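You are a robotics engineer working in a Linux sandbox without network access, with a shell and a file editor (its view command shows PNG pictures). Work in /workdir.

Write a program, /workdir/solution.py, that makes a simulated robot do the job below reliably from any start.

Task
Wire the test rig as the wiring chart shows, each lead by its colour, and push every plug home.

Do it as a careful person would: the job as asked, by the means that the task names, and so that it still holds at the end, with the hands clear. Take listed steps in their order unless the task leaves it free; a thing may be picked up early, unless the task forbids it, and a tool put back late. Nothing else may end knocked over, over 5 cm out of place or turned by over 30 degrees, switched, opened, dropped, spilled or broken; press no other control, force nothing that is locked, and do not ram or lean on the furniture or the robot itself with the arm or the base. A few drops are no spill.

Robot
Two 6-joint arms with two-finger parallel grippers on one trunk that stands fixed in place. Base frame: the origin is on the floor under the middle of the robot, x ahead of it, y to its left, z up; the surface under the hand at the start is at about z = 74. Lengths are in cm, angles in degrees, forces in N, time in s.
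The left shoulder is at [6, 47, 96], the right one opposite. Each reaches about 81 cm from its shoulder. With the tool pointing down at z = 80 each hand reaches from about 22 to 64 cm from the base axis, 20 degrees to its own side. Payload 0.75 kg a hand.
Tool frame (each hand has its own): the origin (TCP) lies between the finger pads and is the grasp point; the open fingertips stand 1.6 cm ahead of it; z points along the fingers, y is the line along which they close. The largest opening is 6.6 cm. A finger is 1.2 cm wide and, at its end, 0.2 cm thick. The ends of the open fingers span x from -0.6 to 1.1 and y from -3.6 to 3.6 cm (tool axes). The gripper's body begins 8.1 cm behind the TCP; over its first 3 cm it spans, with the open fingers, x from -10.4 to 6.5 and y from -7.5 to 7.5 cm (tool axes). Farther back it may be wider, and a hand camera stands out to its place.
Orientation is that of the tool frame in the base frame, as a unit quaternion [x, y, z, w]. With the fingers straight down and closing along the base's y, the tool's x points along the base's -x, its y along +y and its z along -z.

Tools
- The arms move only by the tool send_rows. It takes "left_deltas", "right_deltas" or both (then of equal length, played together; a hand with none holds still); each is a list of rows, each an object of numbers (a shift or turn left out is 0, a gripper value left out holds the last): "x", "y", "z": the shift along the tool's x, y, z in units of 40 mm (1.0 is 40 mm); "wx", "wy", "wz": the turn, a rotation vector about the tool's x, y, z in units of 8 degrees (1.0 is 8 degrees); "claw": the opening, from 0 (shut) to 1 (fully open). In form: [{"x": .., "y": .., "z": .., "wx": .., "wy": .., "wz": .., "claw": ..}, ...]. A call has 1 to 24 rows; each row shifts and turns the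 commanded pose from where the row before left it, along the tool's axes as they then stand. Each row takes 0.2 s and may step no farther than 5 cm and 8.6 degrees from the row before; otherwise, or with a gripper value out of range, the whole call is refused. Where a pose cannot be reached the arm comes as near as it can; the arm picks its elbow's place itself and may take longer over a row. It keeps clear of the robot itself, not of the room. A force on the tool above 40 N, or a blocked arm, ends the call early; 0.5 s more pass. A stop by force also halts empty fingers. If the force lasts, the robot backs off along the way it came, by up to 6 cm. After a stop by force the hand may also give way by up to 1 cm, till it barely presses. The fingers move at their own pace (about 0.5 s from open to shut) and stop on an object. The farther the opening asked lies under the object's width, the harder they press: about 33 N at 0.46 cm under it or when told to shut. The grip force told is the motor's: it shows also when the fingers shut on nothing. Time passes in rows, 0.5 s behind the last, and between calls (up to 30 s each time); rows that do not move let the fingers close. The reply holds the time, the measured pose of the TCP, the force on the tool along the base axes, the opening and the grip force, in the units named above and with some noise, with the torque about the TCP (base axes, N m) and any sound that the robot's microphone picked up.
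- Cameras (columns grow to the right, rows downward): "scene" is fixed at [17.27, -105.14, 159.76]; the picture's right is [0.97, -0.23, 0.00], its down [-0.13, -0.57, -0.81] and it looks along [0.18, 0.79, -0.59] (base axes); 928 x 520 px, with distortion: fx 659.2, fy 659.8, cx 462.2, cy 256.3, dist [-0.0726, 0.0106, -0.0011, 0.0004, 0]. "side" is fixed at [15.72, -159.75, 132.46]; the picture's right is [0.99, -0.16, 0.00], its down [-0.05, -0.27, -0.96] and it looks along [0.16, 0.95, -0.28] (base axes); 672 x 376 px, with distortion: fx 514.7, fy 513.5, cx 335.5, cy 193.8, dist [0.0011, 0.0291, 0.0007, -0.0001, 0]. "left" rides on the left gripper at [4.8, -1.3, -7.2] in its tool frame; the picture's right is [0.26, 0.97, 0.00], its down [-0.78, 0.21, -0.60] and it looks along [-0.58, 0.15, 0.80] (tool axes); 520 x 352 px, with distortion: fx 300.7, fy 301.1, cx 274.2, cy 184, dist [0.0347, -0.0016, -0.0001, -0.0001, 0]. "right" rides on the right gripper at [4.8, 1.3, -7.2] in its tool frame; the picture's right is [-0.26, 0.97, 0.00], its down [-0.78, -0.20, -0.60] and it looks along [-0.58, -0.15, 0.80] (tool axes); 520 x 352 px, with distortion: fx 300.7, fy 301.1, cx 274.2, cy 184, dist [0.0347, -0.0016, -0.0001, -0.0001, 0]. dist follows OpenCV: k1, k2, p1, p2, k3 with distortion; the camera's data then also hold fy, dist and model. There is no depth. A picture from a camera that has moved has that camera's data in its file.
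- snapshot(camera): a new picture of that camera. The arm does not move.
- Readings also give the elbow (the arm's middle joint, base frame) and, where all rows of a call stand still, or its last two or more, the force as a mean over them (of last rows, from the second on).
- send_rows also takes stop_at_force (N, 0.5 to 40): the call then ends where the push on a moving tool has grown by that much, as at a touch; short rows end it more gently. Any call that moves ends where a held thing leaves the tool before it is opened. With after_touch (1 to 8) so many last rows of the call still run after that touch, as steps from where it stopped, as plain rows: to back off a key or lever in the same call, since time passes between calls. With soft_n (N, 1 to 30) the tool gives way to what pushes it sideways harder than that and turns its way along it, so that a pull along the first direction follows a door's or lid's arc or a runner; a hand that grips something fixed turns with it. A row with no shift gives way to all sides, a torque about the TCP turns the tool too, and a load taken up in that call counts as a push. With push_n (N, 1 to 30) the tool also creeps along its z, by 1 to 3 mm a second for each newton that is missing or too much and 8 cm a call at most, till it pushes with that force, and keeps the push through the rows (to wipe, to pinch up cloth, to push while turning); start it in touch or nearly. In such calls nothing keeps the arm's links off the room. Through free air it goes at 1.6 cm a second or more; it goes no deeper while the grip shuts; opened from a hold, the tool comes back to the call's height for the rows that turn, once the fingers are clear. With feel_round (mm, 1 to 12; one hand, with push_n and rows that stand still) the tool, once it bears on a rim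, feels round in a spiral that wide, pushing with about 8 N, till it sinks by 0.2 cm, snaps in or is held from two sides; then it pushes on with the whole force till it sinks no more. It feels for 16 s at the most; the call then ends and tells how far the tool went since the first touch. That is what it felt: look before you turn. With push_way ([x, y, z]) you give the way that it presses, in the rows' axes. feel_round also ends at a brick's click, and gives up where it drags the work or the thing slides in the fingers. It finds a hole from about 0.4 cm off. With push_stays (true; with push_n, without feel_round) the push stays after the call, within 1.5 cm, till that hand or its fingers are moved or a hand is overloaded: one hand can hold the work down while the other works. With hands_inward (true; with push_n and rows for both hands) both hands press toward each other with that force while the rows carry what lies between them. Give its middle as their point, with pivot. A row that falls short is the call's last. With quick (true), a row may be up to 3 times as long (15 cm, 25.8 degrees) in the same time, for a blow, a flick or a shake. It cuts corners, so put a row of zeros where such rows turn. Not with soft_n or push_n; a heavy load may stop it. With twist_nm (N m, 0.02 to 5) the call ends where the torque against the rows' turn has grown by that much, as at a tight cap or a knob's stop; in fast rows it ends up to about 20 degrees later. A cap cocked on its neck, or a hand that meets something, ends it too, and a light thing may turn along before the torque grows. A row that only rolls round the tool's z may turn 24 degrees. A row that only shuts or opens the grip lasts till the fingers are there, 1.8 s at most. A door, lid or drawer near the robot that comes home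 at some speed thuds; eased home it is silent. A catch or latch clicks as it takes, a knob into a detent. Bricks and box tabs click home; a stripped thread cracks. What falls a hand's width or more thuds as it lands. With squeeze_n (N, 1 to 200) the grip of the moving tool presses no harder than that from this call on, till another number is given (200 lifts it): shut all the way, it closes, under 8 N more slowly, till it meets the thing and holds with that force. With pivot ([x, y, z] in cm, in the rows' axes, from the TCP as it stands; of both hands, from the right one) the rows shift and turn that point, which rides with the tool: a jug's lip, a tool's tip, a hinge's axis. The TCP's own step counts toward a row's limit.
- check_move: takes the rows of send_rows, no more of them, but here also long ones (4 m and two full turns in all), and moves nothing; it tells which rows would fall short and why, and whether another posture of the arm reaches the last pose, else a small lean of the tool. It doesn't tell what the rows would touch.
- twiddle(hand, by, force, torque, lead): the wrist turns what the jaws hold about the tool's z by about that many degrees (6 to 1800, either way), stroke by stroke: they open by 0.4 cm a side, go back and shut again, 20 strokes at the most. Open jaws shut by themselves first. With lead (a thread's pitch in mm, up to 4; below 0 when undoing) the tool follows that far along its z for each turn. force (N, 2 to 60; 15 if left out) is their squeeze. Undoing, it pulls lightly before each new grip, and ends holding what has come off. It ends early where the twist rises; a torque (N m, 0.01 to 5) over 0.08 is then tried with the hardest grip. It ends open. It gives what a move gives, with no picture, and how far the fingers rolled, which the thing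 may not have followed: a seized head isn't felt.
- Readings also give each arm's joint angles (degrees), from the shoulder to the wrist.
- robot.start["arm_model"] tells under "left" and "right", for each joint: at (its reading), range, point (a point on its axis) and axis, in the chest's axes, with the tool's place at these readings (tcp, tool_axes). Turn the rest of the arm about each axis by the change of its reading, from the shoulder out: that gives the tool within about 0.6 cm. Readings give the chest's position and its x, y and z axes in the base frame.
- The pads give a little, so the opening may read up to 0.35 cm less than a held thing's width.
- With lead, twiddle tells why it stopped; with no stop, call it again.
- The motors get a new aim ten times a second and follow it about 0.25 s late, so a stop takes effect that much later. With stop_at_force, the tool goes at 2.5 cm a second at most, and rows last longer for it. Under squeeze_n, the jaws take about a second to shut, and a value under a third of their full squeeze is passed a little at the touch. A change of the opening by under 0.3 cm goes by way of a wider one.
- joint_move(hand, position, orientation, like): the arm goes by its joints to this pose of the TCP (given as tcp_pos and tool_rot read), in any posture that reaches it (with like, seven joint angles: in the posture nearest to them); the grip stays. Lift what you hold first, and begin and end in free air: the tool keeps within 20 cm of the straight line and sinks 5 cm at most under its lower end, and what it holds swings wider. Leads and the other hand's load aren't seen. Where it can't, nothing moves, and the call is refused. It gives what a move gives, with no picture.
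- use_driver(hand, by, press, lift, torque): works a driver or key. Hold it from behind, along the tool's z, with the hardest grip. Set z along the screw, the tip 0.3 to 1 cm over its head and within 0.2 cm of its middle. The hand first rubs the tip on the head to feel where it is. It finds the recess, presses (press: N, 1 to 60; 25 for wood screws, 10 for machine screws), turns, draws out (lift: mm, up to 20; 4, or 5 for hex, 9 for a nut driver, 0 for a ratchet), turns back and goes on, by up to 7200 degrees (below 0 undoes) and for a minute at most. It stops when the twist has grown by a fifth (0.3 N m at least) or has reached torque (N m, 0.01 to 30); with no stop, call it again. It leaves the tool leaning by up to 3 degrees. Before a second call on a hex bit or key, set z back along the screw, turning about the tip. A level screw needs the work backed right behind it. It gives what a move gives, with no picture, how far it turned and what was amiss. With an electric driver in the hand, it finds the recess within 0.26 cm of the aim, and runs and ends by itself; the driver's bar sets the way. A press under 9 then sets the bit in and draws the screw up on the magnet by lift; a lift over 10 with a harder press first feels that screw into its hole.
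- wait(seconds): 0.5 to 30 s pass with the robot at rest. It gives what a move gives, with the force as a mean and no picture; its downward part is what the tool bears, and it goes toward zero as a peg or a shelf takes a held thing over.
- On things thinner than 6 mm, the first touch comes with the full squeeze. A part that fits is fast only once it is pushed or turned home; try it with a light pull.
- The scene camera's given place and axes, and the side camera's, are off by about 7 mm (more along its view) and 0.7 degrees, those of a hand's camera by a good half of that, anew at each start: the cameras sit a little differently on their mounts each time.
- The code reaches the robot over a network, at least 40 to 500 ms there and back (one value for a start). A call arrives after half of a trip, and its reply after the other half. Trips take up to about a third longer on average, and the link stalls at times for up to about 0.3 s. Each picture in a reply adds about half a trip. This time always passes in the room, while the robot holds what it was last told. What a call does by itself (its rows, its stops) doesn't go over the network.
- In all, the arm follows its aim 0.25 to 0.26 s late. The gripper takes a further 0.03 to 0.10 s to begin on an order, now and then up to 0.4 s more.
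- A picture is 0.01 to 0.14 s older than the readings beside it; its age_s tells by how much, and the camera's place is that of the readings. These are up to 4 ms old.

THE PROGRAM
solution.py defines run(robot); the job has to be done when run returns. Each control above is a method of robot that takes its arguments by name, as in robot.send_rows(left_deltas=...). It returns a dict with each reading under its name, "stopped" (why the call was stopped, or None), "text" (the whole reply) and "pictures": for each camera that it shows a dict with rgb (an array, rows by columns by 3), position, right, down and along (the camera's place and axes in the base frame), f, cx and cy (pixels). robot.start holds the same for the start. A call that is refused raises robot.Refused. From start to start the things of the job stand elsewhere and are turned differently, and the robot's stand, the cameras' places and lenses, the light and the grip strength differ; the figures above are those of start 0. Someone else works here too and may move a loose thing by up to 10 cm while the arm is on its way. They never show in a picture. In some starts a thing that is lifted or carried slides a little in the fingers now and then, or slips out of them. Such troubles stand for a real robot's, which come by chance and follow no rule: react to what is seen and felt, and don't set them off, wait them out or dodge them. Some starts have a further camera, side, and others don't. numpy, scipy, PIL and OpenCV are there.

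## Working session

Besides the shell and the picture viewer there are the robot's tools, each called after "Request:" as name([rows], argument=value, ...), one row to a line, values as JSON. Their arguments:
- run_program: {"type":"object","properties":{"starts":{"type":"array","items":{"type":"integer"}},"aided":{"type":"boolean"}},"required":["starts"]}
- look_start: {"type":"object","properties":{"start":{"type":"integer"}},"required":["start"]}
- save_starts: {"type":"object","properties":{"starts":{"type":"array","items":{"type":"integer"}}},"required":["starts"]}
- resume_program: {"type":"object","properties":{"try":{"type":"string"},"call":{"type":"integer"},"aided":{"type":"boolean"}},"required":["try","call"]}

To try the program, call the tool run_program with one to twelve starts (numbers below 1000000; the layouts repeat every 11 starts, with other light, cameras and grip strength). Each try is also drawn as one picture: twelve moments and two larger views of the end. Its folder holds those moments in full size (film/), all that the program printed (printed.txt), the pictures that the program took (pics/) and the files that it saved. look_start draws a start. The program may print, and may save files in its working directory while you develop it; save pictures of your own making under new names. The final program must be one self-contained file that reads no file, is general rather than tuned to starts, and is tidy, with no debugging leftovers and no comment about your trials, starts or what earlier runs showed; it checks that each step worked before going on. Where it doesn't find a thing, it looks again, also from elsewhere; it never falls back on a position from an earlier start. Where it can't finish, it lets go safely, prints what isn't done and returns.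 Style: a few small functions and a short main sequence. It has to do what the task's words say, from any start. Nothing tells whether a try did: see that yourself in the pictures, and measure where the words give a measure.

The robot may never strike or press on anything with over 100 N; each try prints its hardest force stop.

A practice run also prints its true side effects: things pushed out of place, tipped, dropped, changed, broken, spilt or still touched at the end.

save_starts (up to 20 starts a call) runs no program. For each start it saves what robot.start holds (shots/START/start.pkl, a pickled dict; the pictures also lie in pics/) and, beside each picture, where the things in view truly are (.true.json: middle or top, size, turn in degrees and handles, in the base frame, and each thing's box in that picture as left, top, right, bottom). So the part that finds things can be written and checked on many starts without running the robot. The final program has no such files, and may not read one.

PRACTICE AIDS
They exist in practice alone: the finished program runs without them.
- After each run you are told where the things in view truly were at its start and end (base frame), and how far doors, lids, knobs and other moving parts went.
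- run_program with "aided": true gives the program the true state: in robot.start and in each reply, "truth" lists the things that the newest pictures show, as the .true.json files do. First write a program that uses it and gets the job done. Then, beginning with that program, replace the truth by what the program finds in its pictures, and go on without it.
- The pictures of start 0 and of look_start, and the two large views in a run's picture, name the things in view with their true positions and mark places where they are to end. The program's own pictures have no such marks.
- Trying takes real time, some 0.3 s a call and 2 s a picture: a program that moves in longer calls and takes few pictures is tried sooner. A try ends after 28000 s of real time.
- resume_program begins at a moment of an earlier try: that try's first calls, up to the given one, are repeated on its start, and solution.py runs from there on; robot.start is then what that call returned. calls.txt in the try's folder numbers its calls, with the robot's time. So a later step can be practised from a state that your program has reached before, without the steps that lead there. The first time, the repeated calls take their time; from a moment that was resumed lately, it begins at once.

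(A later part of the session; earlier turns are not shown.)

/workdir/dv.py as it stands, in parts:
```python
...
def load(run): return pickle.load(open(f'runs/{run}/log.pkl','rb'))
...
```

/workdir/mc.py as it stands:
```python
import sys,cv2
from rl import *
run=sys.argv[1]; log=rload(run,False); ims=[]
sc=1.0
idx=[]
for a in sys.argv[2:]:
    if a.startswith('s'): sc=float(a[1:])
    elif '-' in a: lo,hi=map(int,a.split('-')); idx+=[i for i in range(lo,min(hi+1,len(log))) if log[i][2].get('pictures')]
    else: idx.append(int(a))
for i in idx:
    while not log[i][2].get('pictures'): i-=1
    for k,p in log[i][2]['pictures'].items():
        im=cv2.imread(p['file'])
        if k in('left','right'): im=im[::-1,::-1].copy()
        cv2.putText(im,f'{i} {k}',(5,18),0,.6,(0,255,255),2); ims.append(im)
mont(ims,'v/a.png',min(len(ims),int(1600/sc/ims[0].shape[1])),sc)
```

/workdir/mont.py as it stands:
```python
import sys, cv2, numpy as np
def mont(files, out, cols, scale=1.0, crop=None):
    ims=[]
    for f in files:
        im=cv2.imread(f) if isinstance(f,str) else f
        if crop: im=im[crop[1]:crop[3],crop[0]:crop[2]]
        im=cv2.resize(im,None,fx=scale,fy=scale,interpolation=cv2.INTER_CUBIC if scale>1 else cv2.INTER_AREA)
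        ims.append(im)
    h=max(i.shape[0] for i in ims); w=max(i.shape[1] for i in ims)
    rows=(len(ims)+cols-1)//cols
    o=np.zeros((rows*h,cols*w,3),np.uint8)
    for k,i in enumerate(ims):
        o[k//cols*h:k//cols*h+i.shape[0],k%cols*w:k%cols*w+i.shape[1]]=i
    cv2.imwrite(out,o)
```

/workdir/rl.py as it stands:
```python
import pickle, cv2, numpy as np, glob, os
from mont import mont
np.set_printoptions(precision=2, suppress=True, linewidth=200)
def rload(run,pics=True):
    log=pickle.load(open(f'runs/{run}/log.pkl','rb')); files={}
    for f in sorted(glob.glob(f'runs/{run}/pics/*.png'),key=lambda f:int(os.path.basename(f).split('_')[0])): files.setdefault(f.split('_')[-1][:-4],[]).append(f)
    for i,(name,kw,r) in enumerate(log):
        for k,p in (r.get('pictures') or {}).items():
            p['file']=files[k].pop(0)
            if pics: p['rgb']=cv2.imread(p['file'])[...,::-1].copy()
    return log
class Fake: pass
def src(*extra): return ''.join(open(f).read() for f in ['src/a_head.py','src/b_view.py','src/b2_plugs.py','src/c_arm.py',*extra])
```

```bash
cd /workdir && ls runs/015_start1/*.png runs/*.png 2>/dev/null | tail; for s in 1; do grep -E "PLAN|close|MISHAP|survey|lay|IN |MISS" runs/015_start$s/notes.txt | cut -c1-210; done
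```

```text
runs/015_start1/film.png
31 survey or(-6,12,-9 q0.9) or(-6,18,-7 q0.7) re(-10,34,4 q1.0) re(-10,41,5 q0.9) bl(-13,13,3 q1.0) bl(-14,19,3 q0.9) wh(-8,-9,-19 q0.8) wh(-11,-14,-19 q0.8) pu(-11,4,16 q0.8) pu(-9,-1,15 q0.6) gr(-8,-37,0 q0.7
31 PLAN 0 orange SUPPLY socket 1 left (-0.40 16 False) True 1.53 [-5.5 17.8] -7 t 40.70 7.57
33 close ([-5.24 17.8   0.65] -10 0.94) (1.69 (-0.40 16 False) True 0.02)
47 IN (0 0) [-0.07  0.   -0.05] 6 [ 0.19 -0.03  0.11] 8 [ 0.7  -0.    0.08]
51 PLAN 1 white CAMERA socket 1 left (-0.40 35 False) True 1.26 [-8.3 -8.6] -19 t 64.10 8.78
53 close ([-8.24 -8.54  0.51] -20 0.87) (1.26 (-0.40 35 False) True 0.00)
68 IN (0 0) [0.03 0.05 0.03] 6 [0.32 0.04 0.14] 8 [ 0.62 -0.07  0.15] 10 [ 0.89 -0.06  0.14]
72 PLAN 2 green CONTROLLER socket 5 right (-0.40 16 False) True 0.99 [ -8.4 -37.4] 0 t 34.10 9.89
75 close ([ -8.31 -37.41   0.67] 1 0.85) (0.99 (-0.40 16 False) True 0.00)
90 IN (0 0) [0.04 0.15 0.05] 6 [ 0.3  -0.07  0.01] 8 [ 0.76 -0.05  0.01] 10 [ 0.96 -0.01 -0.01]
94 PLAN 3 green DRIVE socket 1 right (-0.40 16 False) True 0.48 [ -8.3 -43.6] 0 t 115.20 11.10
96 close ([ -8.47 -40.97   0.7 ] -66 0.51) (0.44 (-0.40 16 False) True 0.00)
98 close ([ -8.52 -40.89   0.7 ] -68 0.77) (0.44 (-0.40 16 False) True 0.00)
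114 IN (0 0) [0.16 0.05 0.01] 6 [ 0.39 -0.05  0.13] 8 [0.84 0.01 0.11] 10 [1.09 0.03 0.08] 13 [1.3  0.03 0.05]
118 PLAN 4 purple FORCE socket 1 right (-0.40 16 False) True 1.15 [-9.3 -1.4] 18 t 143.10 12.60
120 close ([-9.16 -1.31  0.57] 17 0.90) (1.15 (-0.40 16 False) True 0.00)
135 IN (0 0) [-0.03 -0.02  0.03] 6 [0.22 0.03 0.08] 8 [0.55 0.11 0.06] 10 [0.77 0.13 0.03]
139 PLAN 5 purple CONTROLLER socket 4 right (-0.80 21 False) True 0.47 [-11.2   4.4] 17 t 165.30 13.97
141 close ([-11.05   4.6    0.58] 21 0.86) (-0.27 (-0.40 26 False) True 0.00)
157 IN (0 0) [ 0.07 -0.04  0.13] 6 [0.38 0.01 0.11] 8 [0.61 0.06 0.06] 10 [0.69 0.09 0.02] 13 [0.88 0.08 0.05]
161 PLAN 6 white CONTROLLER socket 3 right (-0.40 26 False) False 0.85 [-11.3 -14. ] -18 t 188.70 15.05
163 close ([-10.63 -12.89   0.59] -86 0.78) (0.79 (-0.40 16 False) False 0.00)
165 close ([-10.89 -12.85   0.59] -80 0.48) (-0.20 (-0.40 39 False) True 0.00)
168 close None None
171 survey re(-10,34,4 q1.0) re(-10,41,5 q0.9) or(-6,12,-9 q0.9) bl(-13,13,3 q1.0) bl(-14,19,3 q0.9) wh(-11,-13,-83 q0.9) ye(-13,-22,27 q0.9) ye(-10,-27,26 q0.8) missing 0
171 PLAN 7 white CONTROLLER socket 3 left (-0.80 42 False) True 0.39 [-10.7 -12.8] -84 t 206.30 16.79
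174 close None None
177 survey re(-10,34,4 q1.0) re(-10,41,5 q0.9) or(-6,12,-9 q0.9) bl(-13,13,3 q1.0) bl(-14,19,3 q0.9) wh(-11,-13,-84 q0.8) ye(-13,-22,26 q0.9) ye(-10,-27,24 q0.8) missing 0
177 PLAN 8 white CONTROLLER socket 3 left (-0.80 42 False) True 0.69 [-10.8 -12.8] -84 t 220.70 17.78
180 close None None
183 survey re(-10,34,4 q1.0) re(-10,41,5 q0.9) or(-6,12,-9 q0.9) bl(-13,13,3 q1.0) bl(-14,19,3 q0.9) wh(-11,-13,-84 q0.7) ye(-13,-22,27 q0.9) ye(-10,-27,24 q0.8) missing 0
183 PLAN 9 white CONTROLLER socket 3 left (-0.80 42 False) True 0.99 [-10.7 -12.8] -84 t 235.20 18.51
186 close None None
189 survey re(-10,34,4 q1.0) re(-10,41,5 q0.9) or(-6,12,-9 q0.9) bl(-13,13,3 q1.0) bl(-14,19,3 q0.9) wh(-11,-13,-84 q0.8) ye(-13,-22,27 q0.8) ye(-10,-27,24 q0.8) missing 0
189 PLAN 10 white CONTROLLER socket 3 left (-0.80 42 False) True 1.29 [-10.8 -12.9] -84 t 249.60 19.46
192 close None None
195 survey re(-10,34,4 q1.0) re(-10,41,5 q0.9) or(-6,12,-9 q0.9) bl(-13,13,3 q1.0) bl(-14,19,3 q0.9) wh(-11,-13,-83 q0.8) ye(-13,-22,26 q0.9) ye(-10,-27,24 q0.8) missing 0
195 PLAN 11 orange SCANNER socket 1 left (-0.80 16 False) True 1.54 [-6.3 11.7] -9 t 263.90 20.30
198 close ([-6.31 12.14  0.65] -36 0.92) (-0.35 (-0.40 16 False) True 0.00)
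200 close ([-6.31 12.11  0.66] -35 0.89) (-0.35 (-0.40 16 False) True 0.00)
214 IN (0 0) [-0.04 -0.09  0.  ] 6 [ 0.22 -0.04  0.11] 8 [ 0.51 -0.04  0.08]
218 PLAN 12 red CONTROLLER socket 1 left (-0.40 16 False) True 1.01 [-9.9 34.4] 5 t 294.70 22.07
220 close ([-9.92 34.34  0.65] 6 0.94) (1.02 (-0.40 16 False) True 0.00)
234 IN (0 0) [-0.05 -0.02 -0.08] 6 [ 0.24 -0.03  0.1 ] 8 [ 0.5  -0.04  0.08]
238 PLAN 13 red SUPPLY socket 2 left (-0.80 16 False) True 1.16 [-10.9  40.4] 5 t 316.60 23.35
240 close ([-7.73 42.49  0.65] 71 0.96) (-0.48 (-0.40 16 False) True 0.00)
242 close ([-7.57 42.46  0.65] 71 0.90) (2.14 (0.10 16 False) True 0.19)
256 IN (0 0) [ 0.1  -0.03  0.  ] 6 [ 0.22 -0.07  0.02] 8 [ 0.54 -0.05  0.01]
260 PLAN 14 white CONTROLLER socket 3 left (-0.80 42 False) True 1.59 [-10.7 -12.8] -84 t 345.20 25.07
262 close ([-12.47  -4.89   0.58] -90 0.59) (1.58 (-0.40 31 False) True 0.03)
264 close ([-12.61  -4.72   0.58] -90 0.67) (1.62 (0.10 35 False) True 0.00)
279 IN (0 0) [0.03 0.   0.06] 6 [0.15 0.   0.06] 8 [ 0.4  -0.07  0.04] 10 [ 0.56 -0.11  0.01]
283 PLAN 15 yellow STOP socket 1 right (0.10 16 False) True 2.06 [-10.4 -27.4] 25 t 270.10 26.27
286 close ([-10.45 -27.35   0.61] 26 0.91) (0.70 (-0.40 16 False) True 0.00)
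302 IN (0 0) [0.1  0.11 0.11] 6 [ 0.28  0.03 -0.01] 8 [ 0.75  0.05 -0.05] 10 [ 1.1   0.06 -0.09] 13 [ 1.32  0.07 -0.08]
306 PLAN 16 yellow DRIVE socket 2 right (-0.80 16 False) True 1.71 [-13.1 -21.8] 27 t 400.00 27.16
308 close ([-13.13 -21.78   0.6 ] 28 0.80) (0.68 (0.10 16 False) True 0.04)
325 IN (0 0) [-0.02  0.06 -0.06] 6 [ 0.28 -0.13  0.02] 8 [ 0.65 -0.03 -0.04] 10 [ 0.97 -0.04 -0.07] 13 [ 1.17  0.   -0.1 ] 17 [ 1.27  0.01 -0.1 ]
329 PLAN 17 blue CONTROLLER socket 2 left (-0.40 16 False) True 3.61 [-13.3  13.2] 3 t 377.60 27.96
332 close ([-12.21  18.31   0.7 ] 16 0.61) (3.68 (-0.40 16 False) True 0.25)
334 close None None
359 survey  missing 2
385 survey bl(-12,19,-54 q0.5) missing 2
385 PLAN 18 blue SCANNER socket 2 left (0.10 16 False) True 5.24 [-11.9  18.9] -55 t 478.90 33.71
388 close None None
413 survey bl(-12,19,-48 q0.3) missing 2
413 PLAN 19 blue SCANNER socket 2 left (0.10 16 False) True 6.52 [-12.3  19.1] -48 t 512.10 36.51
416 close None None
420 survey bl(-14,20,4 q0.4) bl(-12,19,-34 q0.2) missing 0
420 PLAN 20 blue CONTROLLER socket 2 left (0.10 21 False) True 4.37 [-11.9  19. ] -34 t 534.00 37.39
422 close None None
```

```bash
cd /workdir && python mc.py 015_start1 32 332 334 345 388 416 168 174 262
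```

```text
(no output)
```

View /workdir/v/a.png

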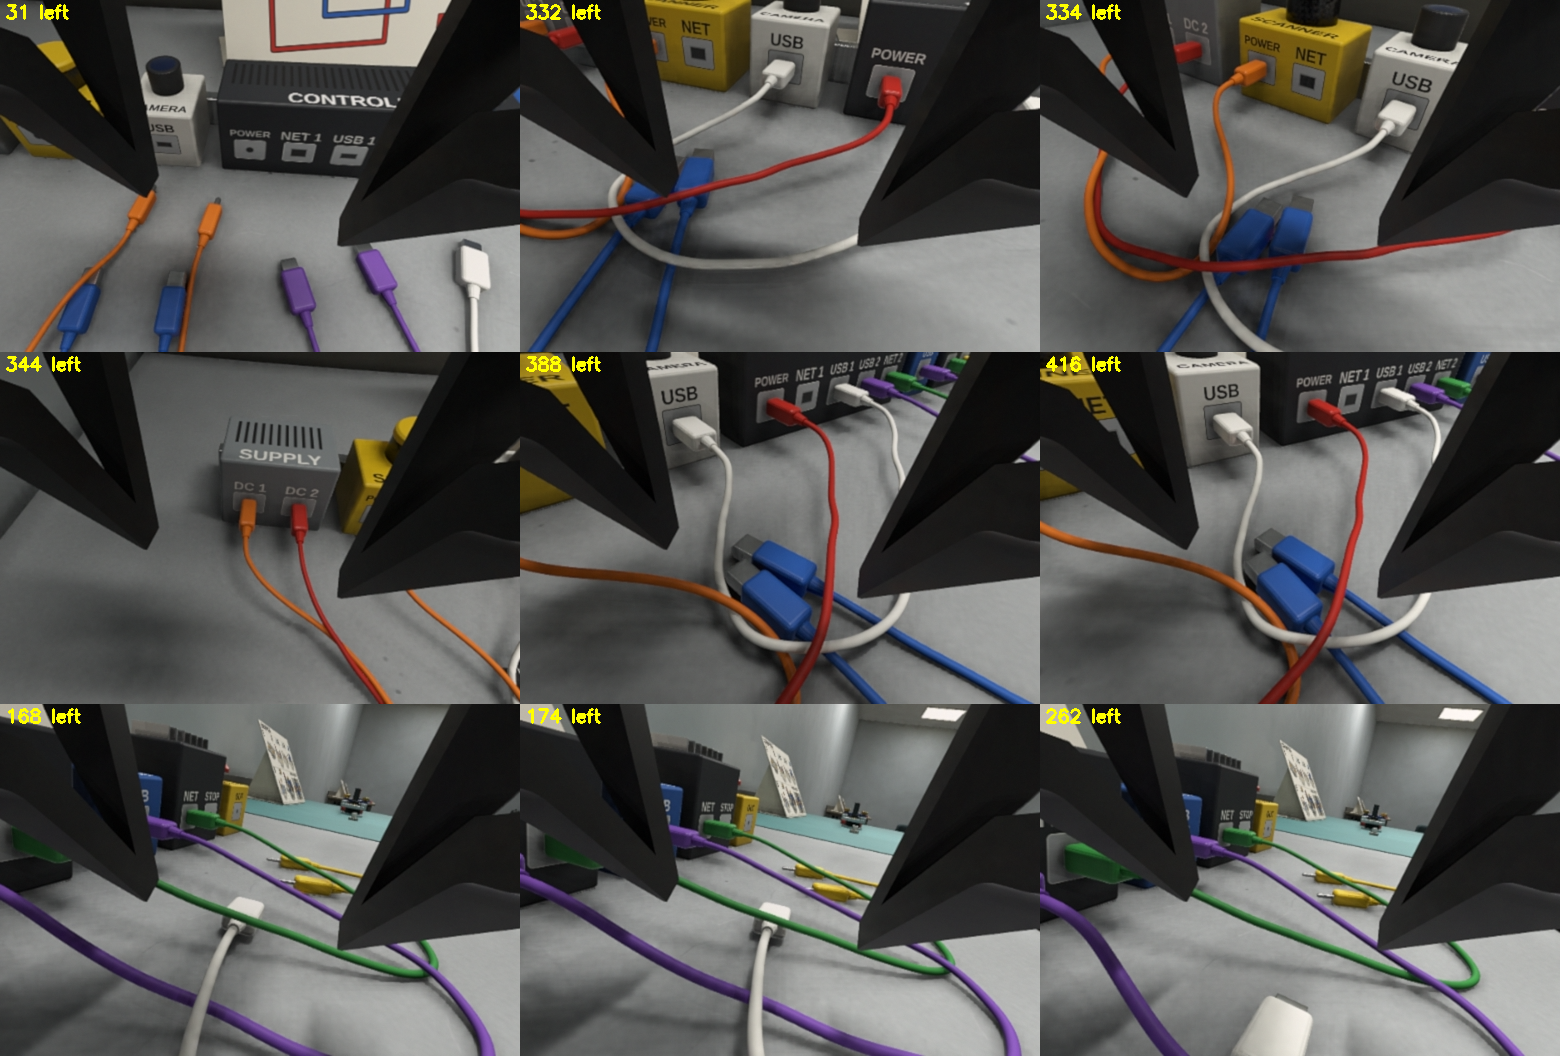

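View /workdir/runs/015_start1/film.png

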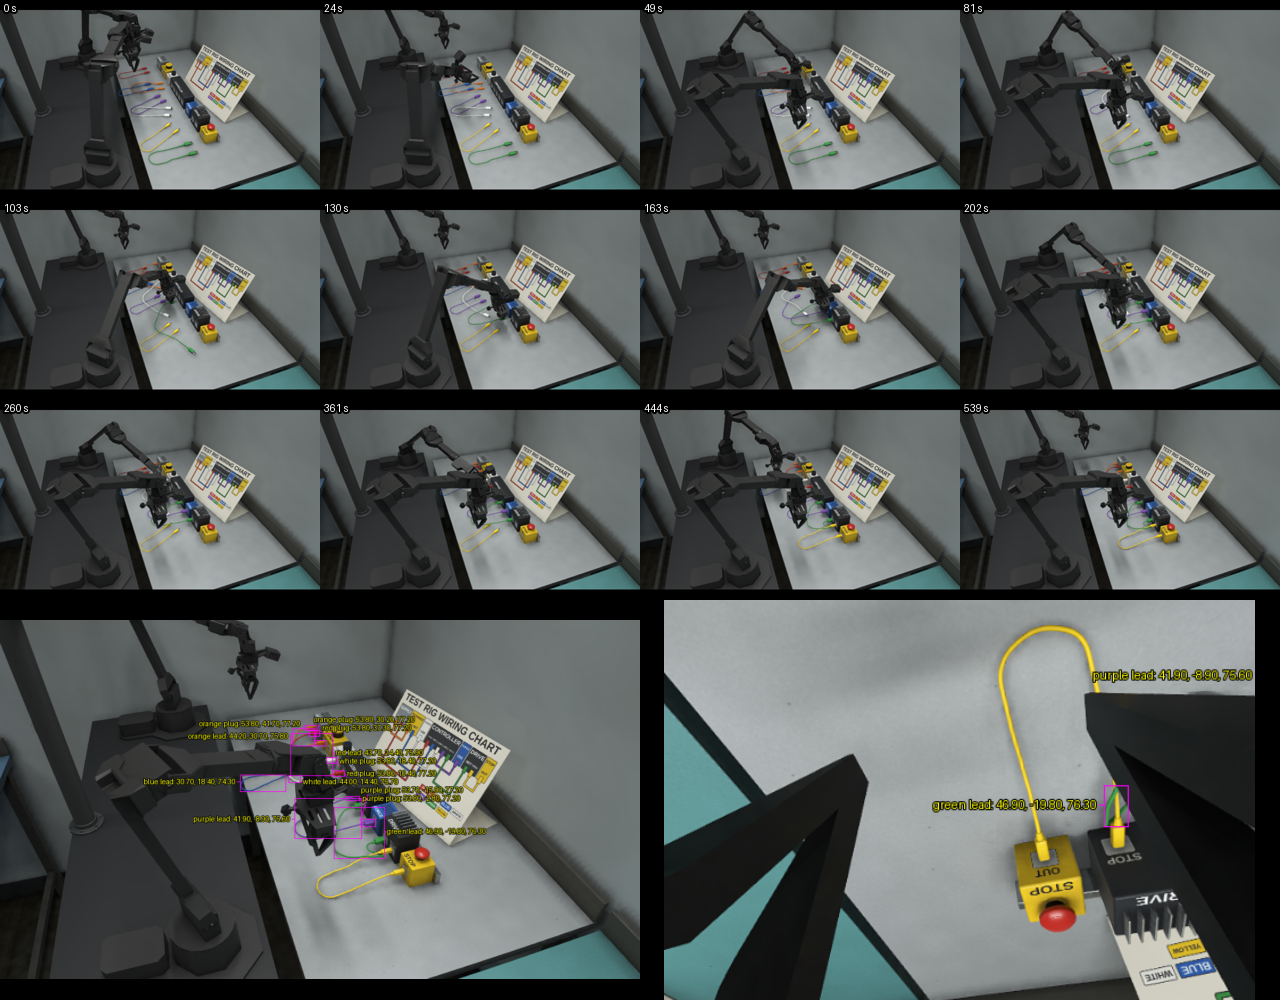

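```bash
cd /workdir && for s in 2; do grep -E "PLAN|close|MISHAP|survey|lay|MISS|hold" runs/015_start$s/notes.txt | cut -c1-150 | sed 's/socket //; s/ False//g' ; done
```

```text
35 survey or(-11,12,4 q0.9) or(-12,18,5 q0.8) re(-7,38,9 q0.9) re(-5,44,7 q0.9) bl(-2,32,-12 q0.9) bl(-3,26,-13 q0.5) wh(-5,-7,2 q0.9) wh(-5,-13,0 q0.
35 PLAN 0 yellow STOP 1 right (-0.40 16) True 0.65 [ -6.6 -25.2] 31 t 39.80 8.86
38 close ([ -6.69 -25.24   0.6 ] 31 0.87) (0.65 (-0.40 16) True 0.00)
44 hold [-0.15 -8.67  1.11] [-0.01 -0.05  0.05] 1.11
50 MISS (0 0) [ 0.08 -0.01  0.02] 6 [-0.03  0.02  0.06] 8 [-0.01  0.05  0.03]
57 MISS (0 0.15) [-0.04 -0.04  0.03] 6 [0.06 0.01 0.27] 8 [0.1  0.02 0.24]
60 hold [-0.   -0.06 -0.11] [ 0.01  0.01 -0.03] 1.10
66 MISS (0.20 0) [-0.02  0.01 -0.02] 6 [0.02 0.3  0.01] 8 [ 0.05  0.3  -0.02]
73 MISS (-0.20 0) [-0.06  0.01 -0.1 ] 6 [-0.01 -0.16  0.01] 8 [ 0.01 -0.14 -0.01]
76 hold [-0.01  0.53 -0.21] [-0.03 -0.   -0.01] 1.10
82 MISS (0 -0.20) [-0.07  0.05 -0.04] 6 [-0.07  0.09 -0.29] 8 [-0.04  0.11 -0.35]
94 MISS (0 0.35) [-0.04  0.1  -0.05] 6 [ 0.27 -0.04  0.33] 8 [ 0.62 -0.04  0.31] 10 [ 0.73 -0.03  0.28] 13 [ 0.77 -0.03  0.27] 17 [ 0.85 -0.02  0.27] 
95 lay [-15. -18.] 0.00
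101 PLAN 1 yellow STOP 1 right (-0.40 16) True 1.67 [ -9.8 -19.9] 28 t 121.50 11.99
103 close ([ -9.85 -19.92   0.6 ] 27 0.89) (1.67 (-0.40 16) True 0.00)
109 hold [-0.11 -7.53  1.08] [-0.   -0.03  0.01] 1.08
115 MISS (0 0) [ 0.04 -0.15  0.11] 6 [-0.11  0.1  -0.19] 8 [-0.09  0.14 -0.21]
122 MISS (0 0.15) [ 0.12 -0.01  0.06] 6 [-0.02 -0.06  0.17] 8 [ 0.   -0.03  0.16]
125 hold [-0.04 -1.03  0.07] [0.06 0.01 0.01] 1.07
131 MISS (0.20 0) [-0.02  0.02  0.03] 6 [-0.01  0.31  0.03] 8 [0.01 0.33 0.01]
138 MISS (-0.20 0) [-0.06  0.12 -0.02] 6 [-0.   -0.24  0.05] 8 [ 0.01 -0.22  0.04]
141 hold [0.   0.9  0.05] [-0.03  0.   -0.01] 1.07
147 MISS (0 -0.20) [-0.02 -0.   -0.05] 6 [-0.05 -0.01 -0.29] 8 [-0.04  0.   -0.31]
164 PLAN 2 yellow DRIVE 2 right (-0.40 16) True 0.74 [-13.9 -16.7] 50 t 188.10 14.41
166 close ([-12.74 -20.85   0.58] 77 0.79) (0.60 (-0.40 16) True 0.00)
168 close ([-12.74 -20.95   0.6 ] 78 0.89) (0.60 (-0.40 16) True 0.00)
174 hold [ 0.07 -0.06 -0.23] [-0.04 -0.01  0.02] 1.10
186 PLAN 3 purple FORCE 1 right (-0.40 42) True 1.44 [-2.6 -0.6] 4 t 215.70 16.39
188 close ([-2.55 -0.6   0.62] 4 0.86) (1.44 (-0.40 42) True 0.00)
194 hold [-0.11 -0.5  -0.14] [-0.22 -0.02 -0.08] 1.67
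200 MISS (0 0) [0.02 0.08 0.01] 6 [ 0.03  0.25 -0.06] 8 [ 0.06  0.3  -0.13]
214 PLAN 4 white CAMERA 1 right (-0.40 26) 2.05 [-4.9 -7. ] 3 t 247.50 18.08
216 close ([-4.82 -6.99  0.58] 1 0.88) (2.05 (-0.40 26) 0.00)
220 lay [-19.  -6.] 0.00
230 survey or(-11,12,4 q0.9) or(-12,18,5 q0.8) re(-7,38,9 q0.9) re(-5,44,7 q0.9) bl(-2,32,-12 q0.9) bl(-3,26,-13 q0.5) wh(-5,-13,0 q0.7) pu(-3,6,4 q0.
230 PLAN 5 purple CONTROLLER 4 left (-0.40 26) 0.36 [-3.2  5.6] 5 t 51.10 23.10
233 close ([-3.84  4.78  0.58] 35 0.85) (-0.62 (-0.40 39) True 0.00)
236 close ([-3.8   4.8   0.57] 34 0.94) (-0.63 (-0.40 39) True 0.00)
242 hold [-0.05 -3.58  0.29] [-0.29  0.    0.02] 1.69
248 MISS (0 0) [-0.18  0.03 -0.13] 6 [-0.11  0.28  0.08] 8 [-0.1   0.31  0.03]
255 MISS (0 0.15) [-0.17 -0.11 -0.31] 6 [-0.12  0.3   0.34] 8 [-0.11  0.33  0.34]
258 hold [0.07 0.16 0.73] [-0.04  0.02  0.02] 1.68
264 MISS (0.20 0) [-0.08  0.03 -0.09] 6 [-0.16  0.36 -0.03] 8 [-0.15  0.39 -0.05]
279 PLAN 6 blue CONTROLLER 2 left (-0.40 16) True 0.61 [-3.4 26.4] -14 t 280.00 25.33
282 close ([-2.93 26.24  0.69] -12 0.94) (0.75 (-0.40 16) True 0.01)
288 hold [ 0.25  0.78 -0.54] [ 0.07 -0.    0.1 ] 1.48
301 PLAN 7 blue SCANNER 2 left (-0.40 16) True -0.73 [-2.2 32.4] -12 t 359.10 26.70
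303 close ([-1.86 32.47  0.7 ] 2 0.90) (0.62 (0.10 16) True 0.08)
309 hold [ 0.21  0.3  -0.83] [0.06 0.03 0.11] 1.50
321 PLAN 8 red SUPPLY 2 left (-0.40 16) True 0.39 [-6.7 38.4] 10 t 382.70 28.15
323 close ([-5.23 43.54  0.65] 26 0.96) (0.42 (-0.40 16) True 0.00)
325 close ([-5.28 43.53  0.65] 26 0.96) (0.42 (-0.40 16) True 0.00)
331 hold [ 0.26 -0.3  -0.93] [-0.07 -0.    0.04] 1.19
342 PLAN 9 orange SUPPLY 1 left (-0.40 16) True 1.04 [-11.9  17.7] 5 t 405.60 29.95
344 close ([-11.99  17.67   0.66] 5 0.89) (1.05 (-0.40 16) True 0.00)
350 hold [ 0.22 -0.77 -0.95] [-0.06 -0.    0.08] 1.18
361 PLAN 10 green CONTROLLER 5 right (-0.40 16) True 1.29 [-13.2 -32.6] -10 t 334.30 31.45
364 close ([-15.18 -37.24   0.69] -23 0.67) (3.34 (-0.80 16) True 0.13)
364 PLAN 11 white CONTROLLER 3 right (-0.40 26) 1.64 [ -4.5 -13.1] 3 t 432.20 32.51
366 close ([ -4.52 -13.14   0.58] 2 0.96) (1.64 (-0.40 26) 0.00)
370 lay [-9. -8.] -25.00
376 PLAN 12 white CONTROLLER 3 right (-0.40 26) 1.79 [-6.8 -7.6] 6 t 449.20 35.28
378 close ([-6.87 -7.58  0.57] 5 0.96) (1.79 (-0.40 26) 0.00)
382 lay [-19.   4.] 0.00
388 PLAN 13 white CONTROLLER 3 left (-0.40 31) True 1.42 [-17.5   4.7] 45 t 430.20 39.73
391 close ([-17.63   4.77   0.65] 44 0.64) (1.43 (-0.40 31) True 0.00)
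397 hold [-0.07  1.12 -0.29] [-0.07  0.01  0.02] 1.72
410 PLAN 14 green DRIVE 1 right (-0.40 16) True 2.88 [-14.8 -41.4] -15 t 471.50 40.86
413 close ([-14.8  -41.39   0.69] -14 0.75) (2.88 (-0.40 16) True 0.00)
419 hold [ 0.2  -2.06 -0.59] [ 0.08 -0.02  0.  ] 1.48
432 PLAN 15 green CONTROLLER 5 right (-0.40 16) True 2.20 [-15.1 -37.3] -22 t 521.60 41.92
434 close ([-14.33 -37.34   0.71] -85 0.57) (0.59 (-0.40 16) True 0.00)
436 close ([-14.27 -37.36   0.68] -86 0.66) (0.58 (-0.40 16) True 0.00)
442 hold [-0.12  1.32  0.22] [ 0.03  0.01 -0.05] 1.47
456 PLAN 16 orange SCANNER 1 left (-0.80 16) True 5.77 [-11.5  11.5] 4 t 499.10 43.24
459 close None None
463 survey or(-6,5,-68 q0.7) re(-3,27,-139 q0.4) missing 1
463 PLAN 17 orange SCANNER 1 left (0.10 26) True 2.96 [-5.8  5.5] -69 t 560.60 44.57
465 close ([-5.93  5.57  0.65] -68 0.92) (2.86 (-0.80 16) True 0.00)
471 hold [ 0. -0. -0.] [0. 0. 0.] 0.13
471 lay [-9. 22.] 0.00
477 PLAN 18 red CONTROLLER 1 left (-0.40 35) True -0.47 [-3.9 25.4] 2 t 585.30 46.66
479 close ([-4.05 25.29  0.65] 4 0.75) (1.53 (-0.40 31) True 0.17)
485 hold [-0.1   8.02 -0.28] [-0.05  0.04  0.19] 1.20
500 PLAN 19 orange SCANNER 1 left (-0.40 16) True 0.55 [-7.1 21.3] -5 t 612.40 47.71
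502 close None None
513 survey or(-9,7,-65 q0.9) wh(-12,-9,-87 q0.6) missing 0
513 PLAN 20 white CAMERA 1 left (-0.40 26) True 0.59 [-12.2  -9.5] -87 t 626.00 50.04
516 close None None
519 survey or(-9,7,-67 q0.7) wh(-12,-10,-60 q0.4) missing 0
519 PLAN 21 white CAMERA 1 left (-0.40 21) True 0.90 [-12.5  -9.8] -60 t 639.30 50.78
522 close None None
525 survey or(-9,7,-67 q0.7) wh(-13,-10,-61 q0.5) missing 0
525 PLAN 22 white CAMERA 1 left (-0.40 21) True 1.21 [-12.5  -9.9] -61 t 652.90 51.63
528 close None None
531 survey or(-9,7,-67 q0.7) wh(-13,-10,-60 q0.5) missing 0
531 PLAN 23 white CAMERA 1 left (-0.40 21) True 1.69 [-12.5  -9.8] -60 t 666.50 52.62
534 close None None
537 survey or(-9,7,-67 q0.7) wh(-12,-10,-61 q0.4) missing 0
537 PLAN 24 white CAMERA 1 left (-0.40 21) True 1.80 [-12.4  -9.8] -61 t 680.30 53.50
540 close None None
543 survey or(-9,7,-67 q0.7) wh(-13,-10,-60 q0.5) missing 0
543 PLAN 25 white CAMERA 1 left (-0.40 21) True 2.11 [-12.5  -9.8] -60 t 694.20 54.50
546 close None None
549 survey or(-9,7,-67 q0.7) wh(-12,-10,-60 q0.5) missing 0
549 PLAN 26 white CAMERA 1 left (-0.40 21) True 2.40 [-12.5  -9.9] -61 t 707.90 55.53
552 close None None
557 survey or(-9,7,-67 q0.7) wh(-12,-9,-87 q0.6) missing 0
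557 PLAN 27 white CAMERA 1 left (-0.40 26) True 2.68 [-12.2  -9.5] -88 t 721.60 56.81
560 close None None
563 survey or(-9,7,-67 q0.7) wh(-12,-10,-61 q0.5) missing 0
563 PLAN 28 white CAMERA 1 left (-0.40 21) True 3.00 [-12.5  -9.8] -61 t 737.40 57.56
566 close None None
569 survey or(-9,7,-67 q0.7) wh(-12,-10,-61 q0.5) missing 0
569 PLAN 29 white CAMERA 1 left (-0.40 21) True 3.30 [-12.5  -9.8] -61 t 750.90 58.56
572 close None None
575 survey or(-9,7,-66 q0.8) wh(-12,-10,-61 q0.5) missing 0
575 PLAN 30 orange SCANNER 1 left (-0.80 16) True 3.60 [-9.   6.7] -66 t 764.90 59.51
578 close ([-9.03  6.64  0.66] -66 0.94) (1.54 (-0.80 16) True 0.00)
584 hold [-0.15 -0.1  -0.17] [-0.02  0.02  0.14] 1.19
595 PLAN 31 white CAMERA 1 left (-0.40 21) True 3.61 [-12.5  -9.9] -61 t 794.60 60.65
597 close None None
```

```bash
cd /workdir && python mc.py 015_start2 44 109 174 242 459 465 471 502 516 519 578 597 s1.0; cp v/a.png v/b.png; python mc.py 015_start3 100 200 260 320 380 420 470 520 s1.0;  grep -E "PLAN|close|MISHAP|survey|lay|MISS" runs/015_start3/notes.txt | cut -c1-120 | sed 's/socket //; s/ False//g' | head -70
```

```text
35 survey or(-6,11,21 q0.9) or(-4,5,20 q0.9) re(-5,33,31 q0.9) re(-8,38,30 q0.9) bl(-10,20,-8 q0.9) bl(-9,27,-6 q1.0) wh
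35 PLAN 0 blue SCANNER 2 left (-0.40 16) True 0.71 [-8.6 26.6] -6 t 67.10 9.20
37 close ([-8.58 26.6   0.69] -7 0.94) (0.75 (-0.40 16) True 0.00)
56 PLAN 1 white CAMERA 1 left (-0.40 26) True 0.93 [-2.8 -8.4] 4 t 100.20 10.76
58 close ([-2.85 -8.45  0.56] 4 0.96) (0.93 (-0.40 26) True 0.00)
76 PLAN 2 green CONTROLLER 5 right (-0.40 21) True 0.64 [ -3.7 -31.9] -35 t 49.50 12.14
79 close ([ -3.71 -31.9    0.67] -33 0.93) (0.65 (-0.40 21) True 0.00)
98 PLAN 3 green DRIVE 1 right (0.10 16) True 1.89 [ -6.9 -37.3] -34 t 170.20 13.44
100 close ([ -6.84 -37.08   0.69] -49 0.84) (0.49 (-0.40 16) True 0.00)
119 PLAN 4 yellow STOP 1 right (-0.40 16) True 0.74 [-10.1 -24.4] 26 t 204.70 14.56
121 close None None
125 survey or(-6,11,21 q0.9) or(-4,5,20 q0.9) re(-8,38,31 q1.0) re(-5,33,31 q0.9) bl(-10,20,-9 q0.9) wh(-2,-14,-40 q0.9)
125 PLAN 5 purple FORCE 1 right (-0.40 16) True 2.43 [-12.2  -3.9] -18 t 214.50 15.98
127 close ([-12.04  -3.74   0.57] -19 0.82) (3.84 (0.10 16) True 0.08)
127 PLAN 6 orange SCANNER 1 left (-0.40 16) True 2.23 [-3.7  5.1] 20 t 137.80 17.02
130 close ([-3.8   5.08  0.66] 20 0.92) (2.24 (-0.40 16) True 0.00)
136 lay [-11.  14.] 0.00
142 PLAN 7 blue CONTROLLER 2 left (-0.40 16) True 0.49 [-9.8 20.3] -4 t 249.50 19.65
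144 close ([-9.77 20.26  0.7 ] -3 0.92) (0.49 (-0.40 16) True 0.00)
164 PLAN 8 red CONTROLLER 1 left (-0.40 16) True 1.46 [-4.7 33.1] 31 t 283.70 21.12
166 close ([-4.7  33.08  0.66] 37 0.94) (1.46 (-0.40 16) True 0.00)
186 PLAN 9 red SUPPLY 2 left (-0.40 16) True -0.55 [-8.  38.3] 32 t 319.10 22.47
188 close ([-8.03 38.01  0.66] 55 0.92) (-0.55 (-0.40 16) True 0.00)
206 PLAN 10 orange SUPPLY 1 left (-0.40 16) True 2.70 [-10.   13.9] 34 t 352.80 24.41
208 close ([-10.13  13.95   0.66] 34 0.93) (5.10 (0.10 16) True 0.24)
226 PLAN 11 orange SCANNER 1 left (-0.80 16) True 2.05 [-9.8 11.5] 16 t 386.40 26.16
228 close ([-8.29 14.26  0.65] -58 0.71) (5.05 (0.10 16) True 0.35)
230 close ([-8.18 14.3   0.65] -57 0.87) (0.45 (-0.40 16) True 0.00)
236 lay [-13.  24.] 0.00
242 PLAN 12 orange SCANNER 1 left (-0.40 16) True 2.01 [-9.  23.7] 110 t 418.30 29.73
244 close ([-12.45  25.19   0.65] 18 0.54) (3.99 (0.10 16) True 0.20)
246 close ([-9.38 23.94  0.64] 91 0.53) (5.78 (0.10 16) True 0.36)
246 PLAN 13 purple FORCE 1 right (0.10 16) True 4.14 [-12.   -3.7] -19 t 224.10 30.98
249 close None None
253 survey or(-9,24,90 q0.5) wh(-15,-0,-88 q0.6) pu(-10,2,-16 q0.6) ye(-12,-17,23 q0.6) missing 4
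253 PLAN 14 white CONTROLLER 3 left (0.10 16) True 1.66 [-14.7  -0.3] -89 t 434.90 32.46
256 close None None
260 survey or(-11,24,69 q0.7) pu(-12,1,-14 q0.8) ye(-12,-17,23 q0.6) missing 5
260 PLAN 15 orange SCANNER 1 left (-0.80 16) True 1.73 [-10.5  23.6] 69 t 463.10 33.92
262 close ([-11.29  25.44   0.65] 12 0.59) (1.83 (0.10 16) True 0.00)
264 close ([-9.61 23.82  0.65] 89 0.73) (3.78 (-0.40 16) True 0.20)
266 close ([-11.78  25.17   0.65] 25 0.64) (2.34 (0.10 16) True 0.04)
266 PLAN 16 orange SCANNER 1 left (0.10 16) True 2.64 [-11.8  25.2] 25 t 477.90 35.33
268 close ([-9.71 23.94  0.64] 89 0.72) (3.28 (-0.40 16) True 0.13)
270 close ([-11.74  25.15   0.66] 23 0.72) (2.64 (0.10 16) True 0.04)
272 close ([-9.64 23.88  0.65] 87 0.68) (4.48 (-0.40 16) True 0.23)
272 PLAN 17 orange SCANNER 1 left (-0.40 16) True 4.78 [-9.6 23.9] 87 t 492.50 36.75
274 close ([-11.72  25.15   0.66] 23 0.68) (2.94 (0.10 16) True 0.04)
276 close ([-9.65 23.88  0.65] 89 0.76) (4.78 (-0.40 16) True 0.23)
278 close ([-11.75  25.09   0.66] 24 0.72) (2.94 (0.10 16) True 0.04)
278 PLAN 18 orange SCANNER 1 left (0.10 16) True 3.24 [-11.7  25.1] 24 t 507.10 38.00
280 close ([-9.67 23.89  0.65] 90 0.72) (4.68 (-0.40 16) True 0.20)
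282 close ([-11.79  25.16   0.65] 25 0.69) (3.24 (0.10 16) True 0.04)
284 close ([-9.65 23.99  0.65] 88 0.64) (5.08 (-0.40 16) True 0.23)
284 PLAN 19 orange SCANNER 1 left (-0.40 16) True 5.38 [-9.7 24. ] 88 t 521.80 39.27
286 close ([-11.73  25.21   0.66] 22 0.62) (3.54 (0.10 16) True 0.04)
288 close ([-9.65 23.84  0.65] 89 0.63) (4.98 (-0.40 16) True 0.20)
290 close ([-11.71  25.22   0.65] 24 0.63) (3.53 (0.10 16) True 0.04)
290 PLAN 20 orange SCANNER 1 left (0.10 16) True 3.83 [-11.7  25.2] 24 t 536.50 40.72
292 close ([-9.66 24.03  0.65] 85 0.67) (4.88 (-0.40 16) True 0.17)
294 close ([-11.66  25.33   0.65] 17 0.55) (3.83 (0.10 16) True 0.04)
296 close ([-9.51 23.86  0.66] 90 0.64) (5.67 (-0.40 16) True 0.23)
296 PLAN 21 orange SCANNER 1 left (-0.40 16) True 5.97 [-9.5 23.9] 90 t 550.70 42.04
298 close ([-11.74  25.34   0.65] 13 0.55) (4.13 (0.10 16) True 0.04)
300 close ([-9.37 23.85  0.65] 92 0.73) (6.28 (-0.40 16) True 0.26)
302 close ([-11.85  25.4    0.65] 17 0.49) (4.62 (0.10 16) True 0.08)
302 PLAN 22 orange SCANNER 1 left (0.10 16) True 4.92 [-11.8  25.4] 17 t 566.20 43.48
304 close ([-9.46 23.91  0.66] 91 0.78) (5.87 (-0.40 16) True 0.20)
306 close ([-11.8   25.29   0.65] 22 0.57) (4.92 (0.10 16) True 0.08)
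308 close ([-9.54 23.87  0.66] 89 0.69) (6.67 (-0.40 16) True 0.27)Traceback (most recent call last):
  File "/workdir/mc.py", line 11, in <module>
    while not log[i][2].get('pictures'): i-=1
              ~~~^^^
IndexError: list index out of range
```

View /workdir/v/b.png

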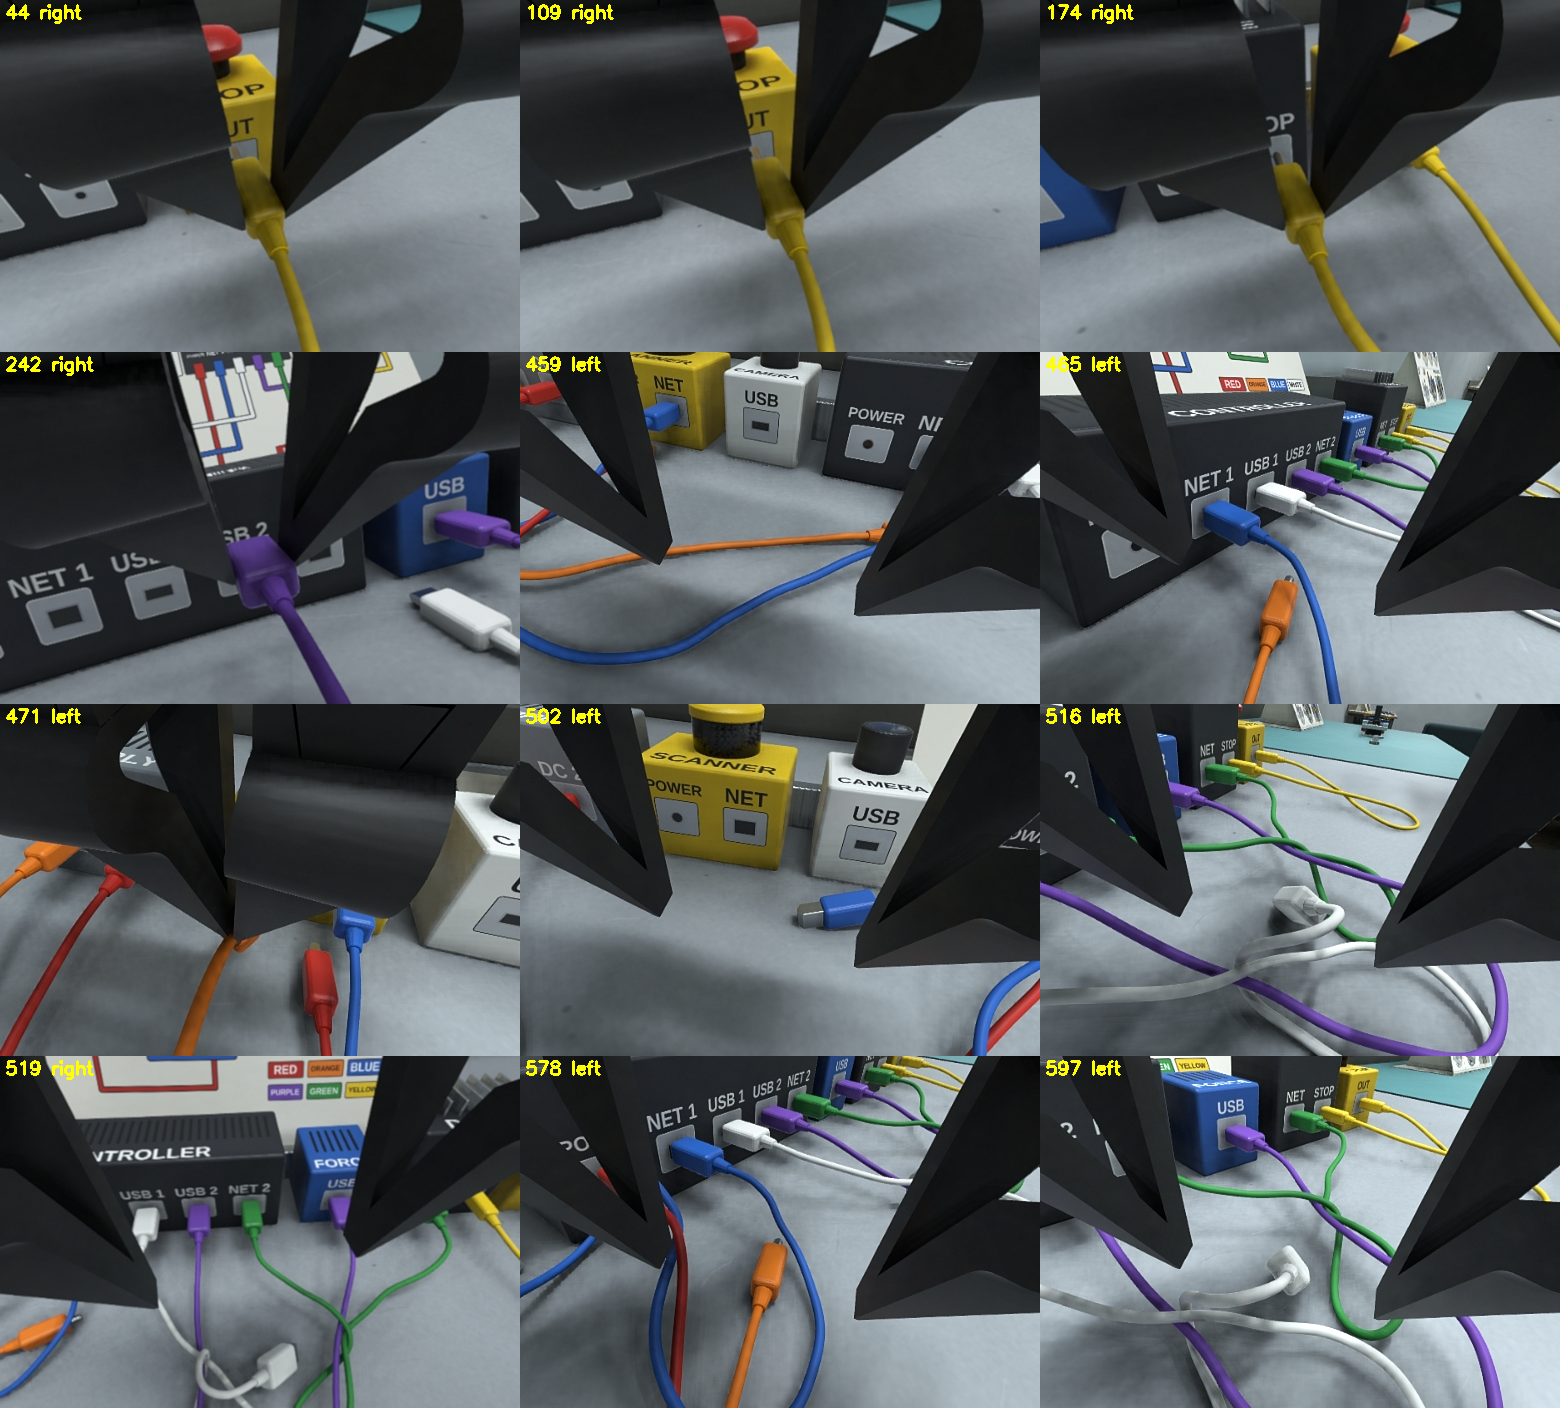

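```bash
cd /workdir && ls shots | head -30 | tr '\n' ' '; cat > top.py <<'E'
import pickle,cv2,numpy as np,sys
from mont import mont
ims=[]
for s in range(11):
    st=pickle.load(open(f'shots/{s}/start.pkl','rb')); p=st['pictures']['scene']
    ys,xs=np.meshgrid(np.arange(62,-62,-.25),np.arange(66,8,-.25))
    P=np.dstack([xs,ys,74.2+0*xs])-p['position']; R=np.array([p['right'],p['down'],p['along']])
    c=P@R.T; f=c[...,:2]/c[...,2:]; r=(f**2).sum(-1,keepdims=True); k=p.get('dist',[0,0])
    uv=f*(1+k[0]*r+k[1]*r*r)*(p['f'],p.get('fy',p['f']))+(p['cx'],p['cy'])
    im=cv2.remap(p['rgb'][...,::-1].copy(),uv.astype(np.float32),None,cv2.INTER_CUBIC)
    for x in (20,40,60): cv2.line(im,(0,int((66-x)*4)),(12,int((66-x)*4)),(0,255,255),1)
    cv2.putText(im,str(s),(15,18),0,.6,(0,255,255),2); ims.append(im)
mont(ims,'v/a.png',3,1.0)
E
python top.py
```

```text
0 1 10 11 12 13 14 15 16 17 18 19 2 3 4 5 6 7 8 9 
```

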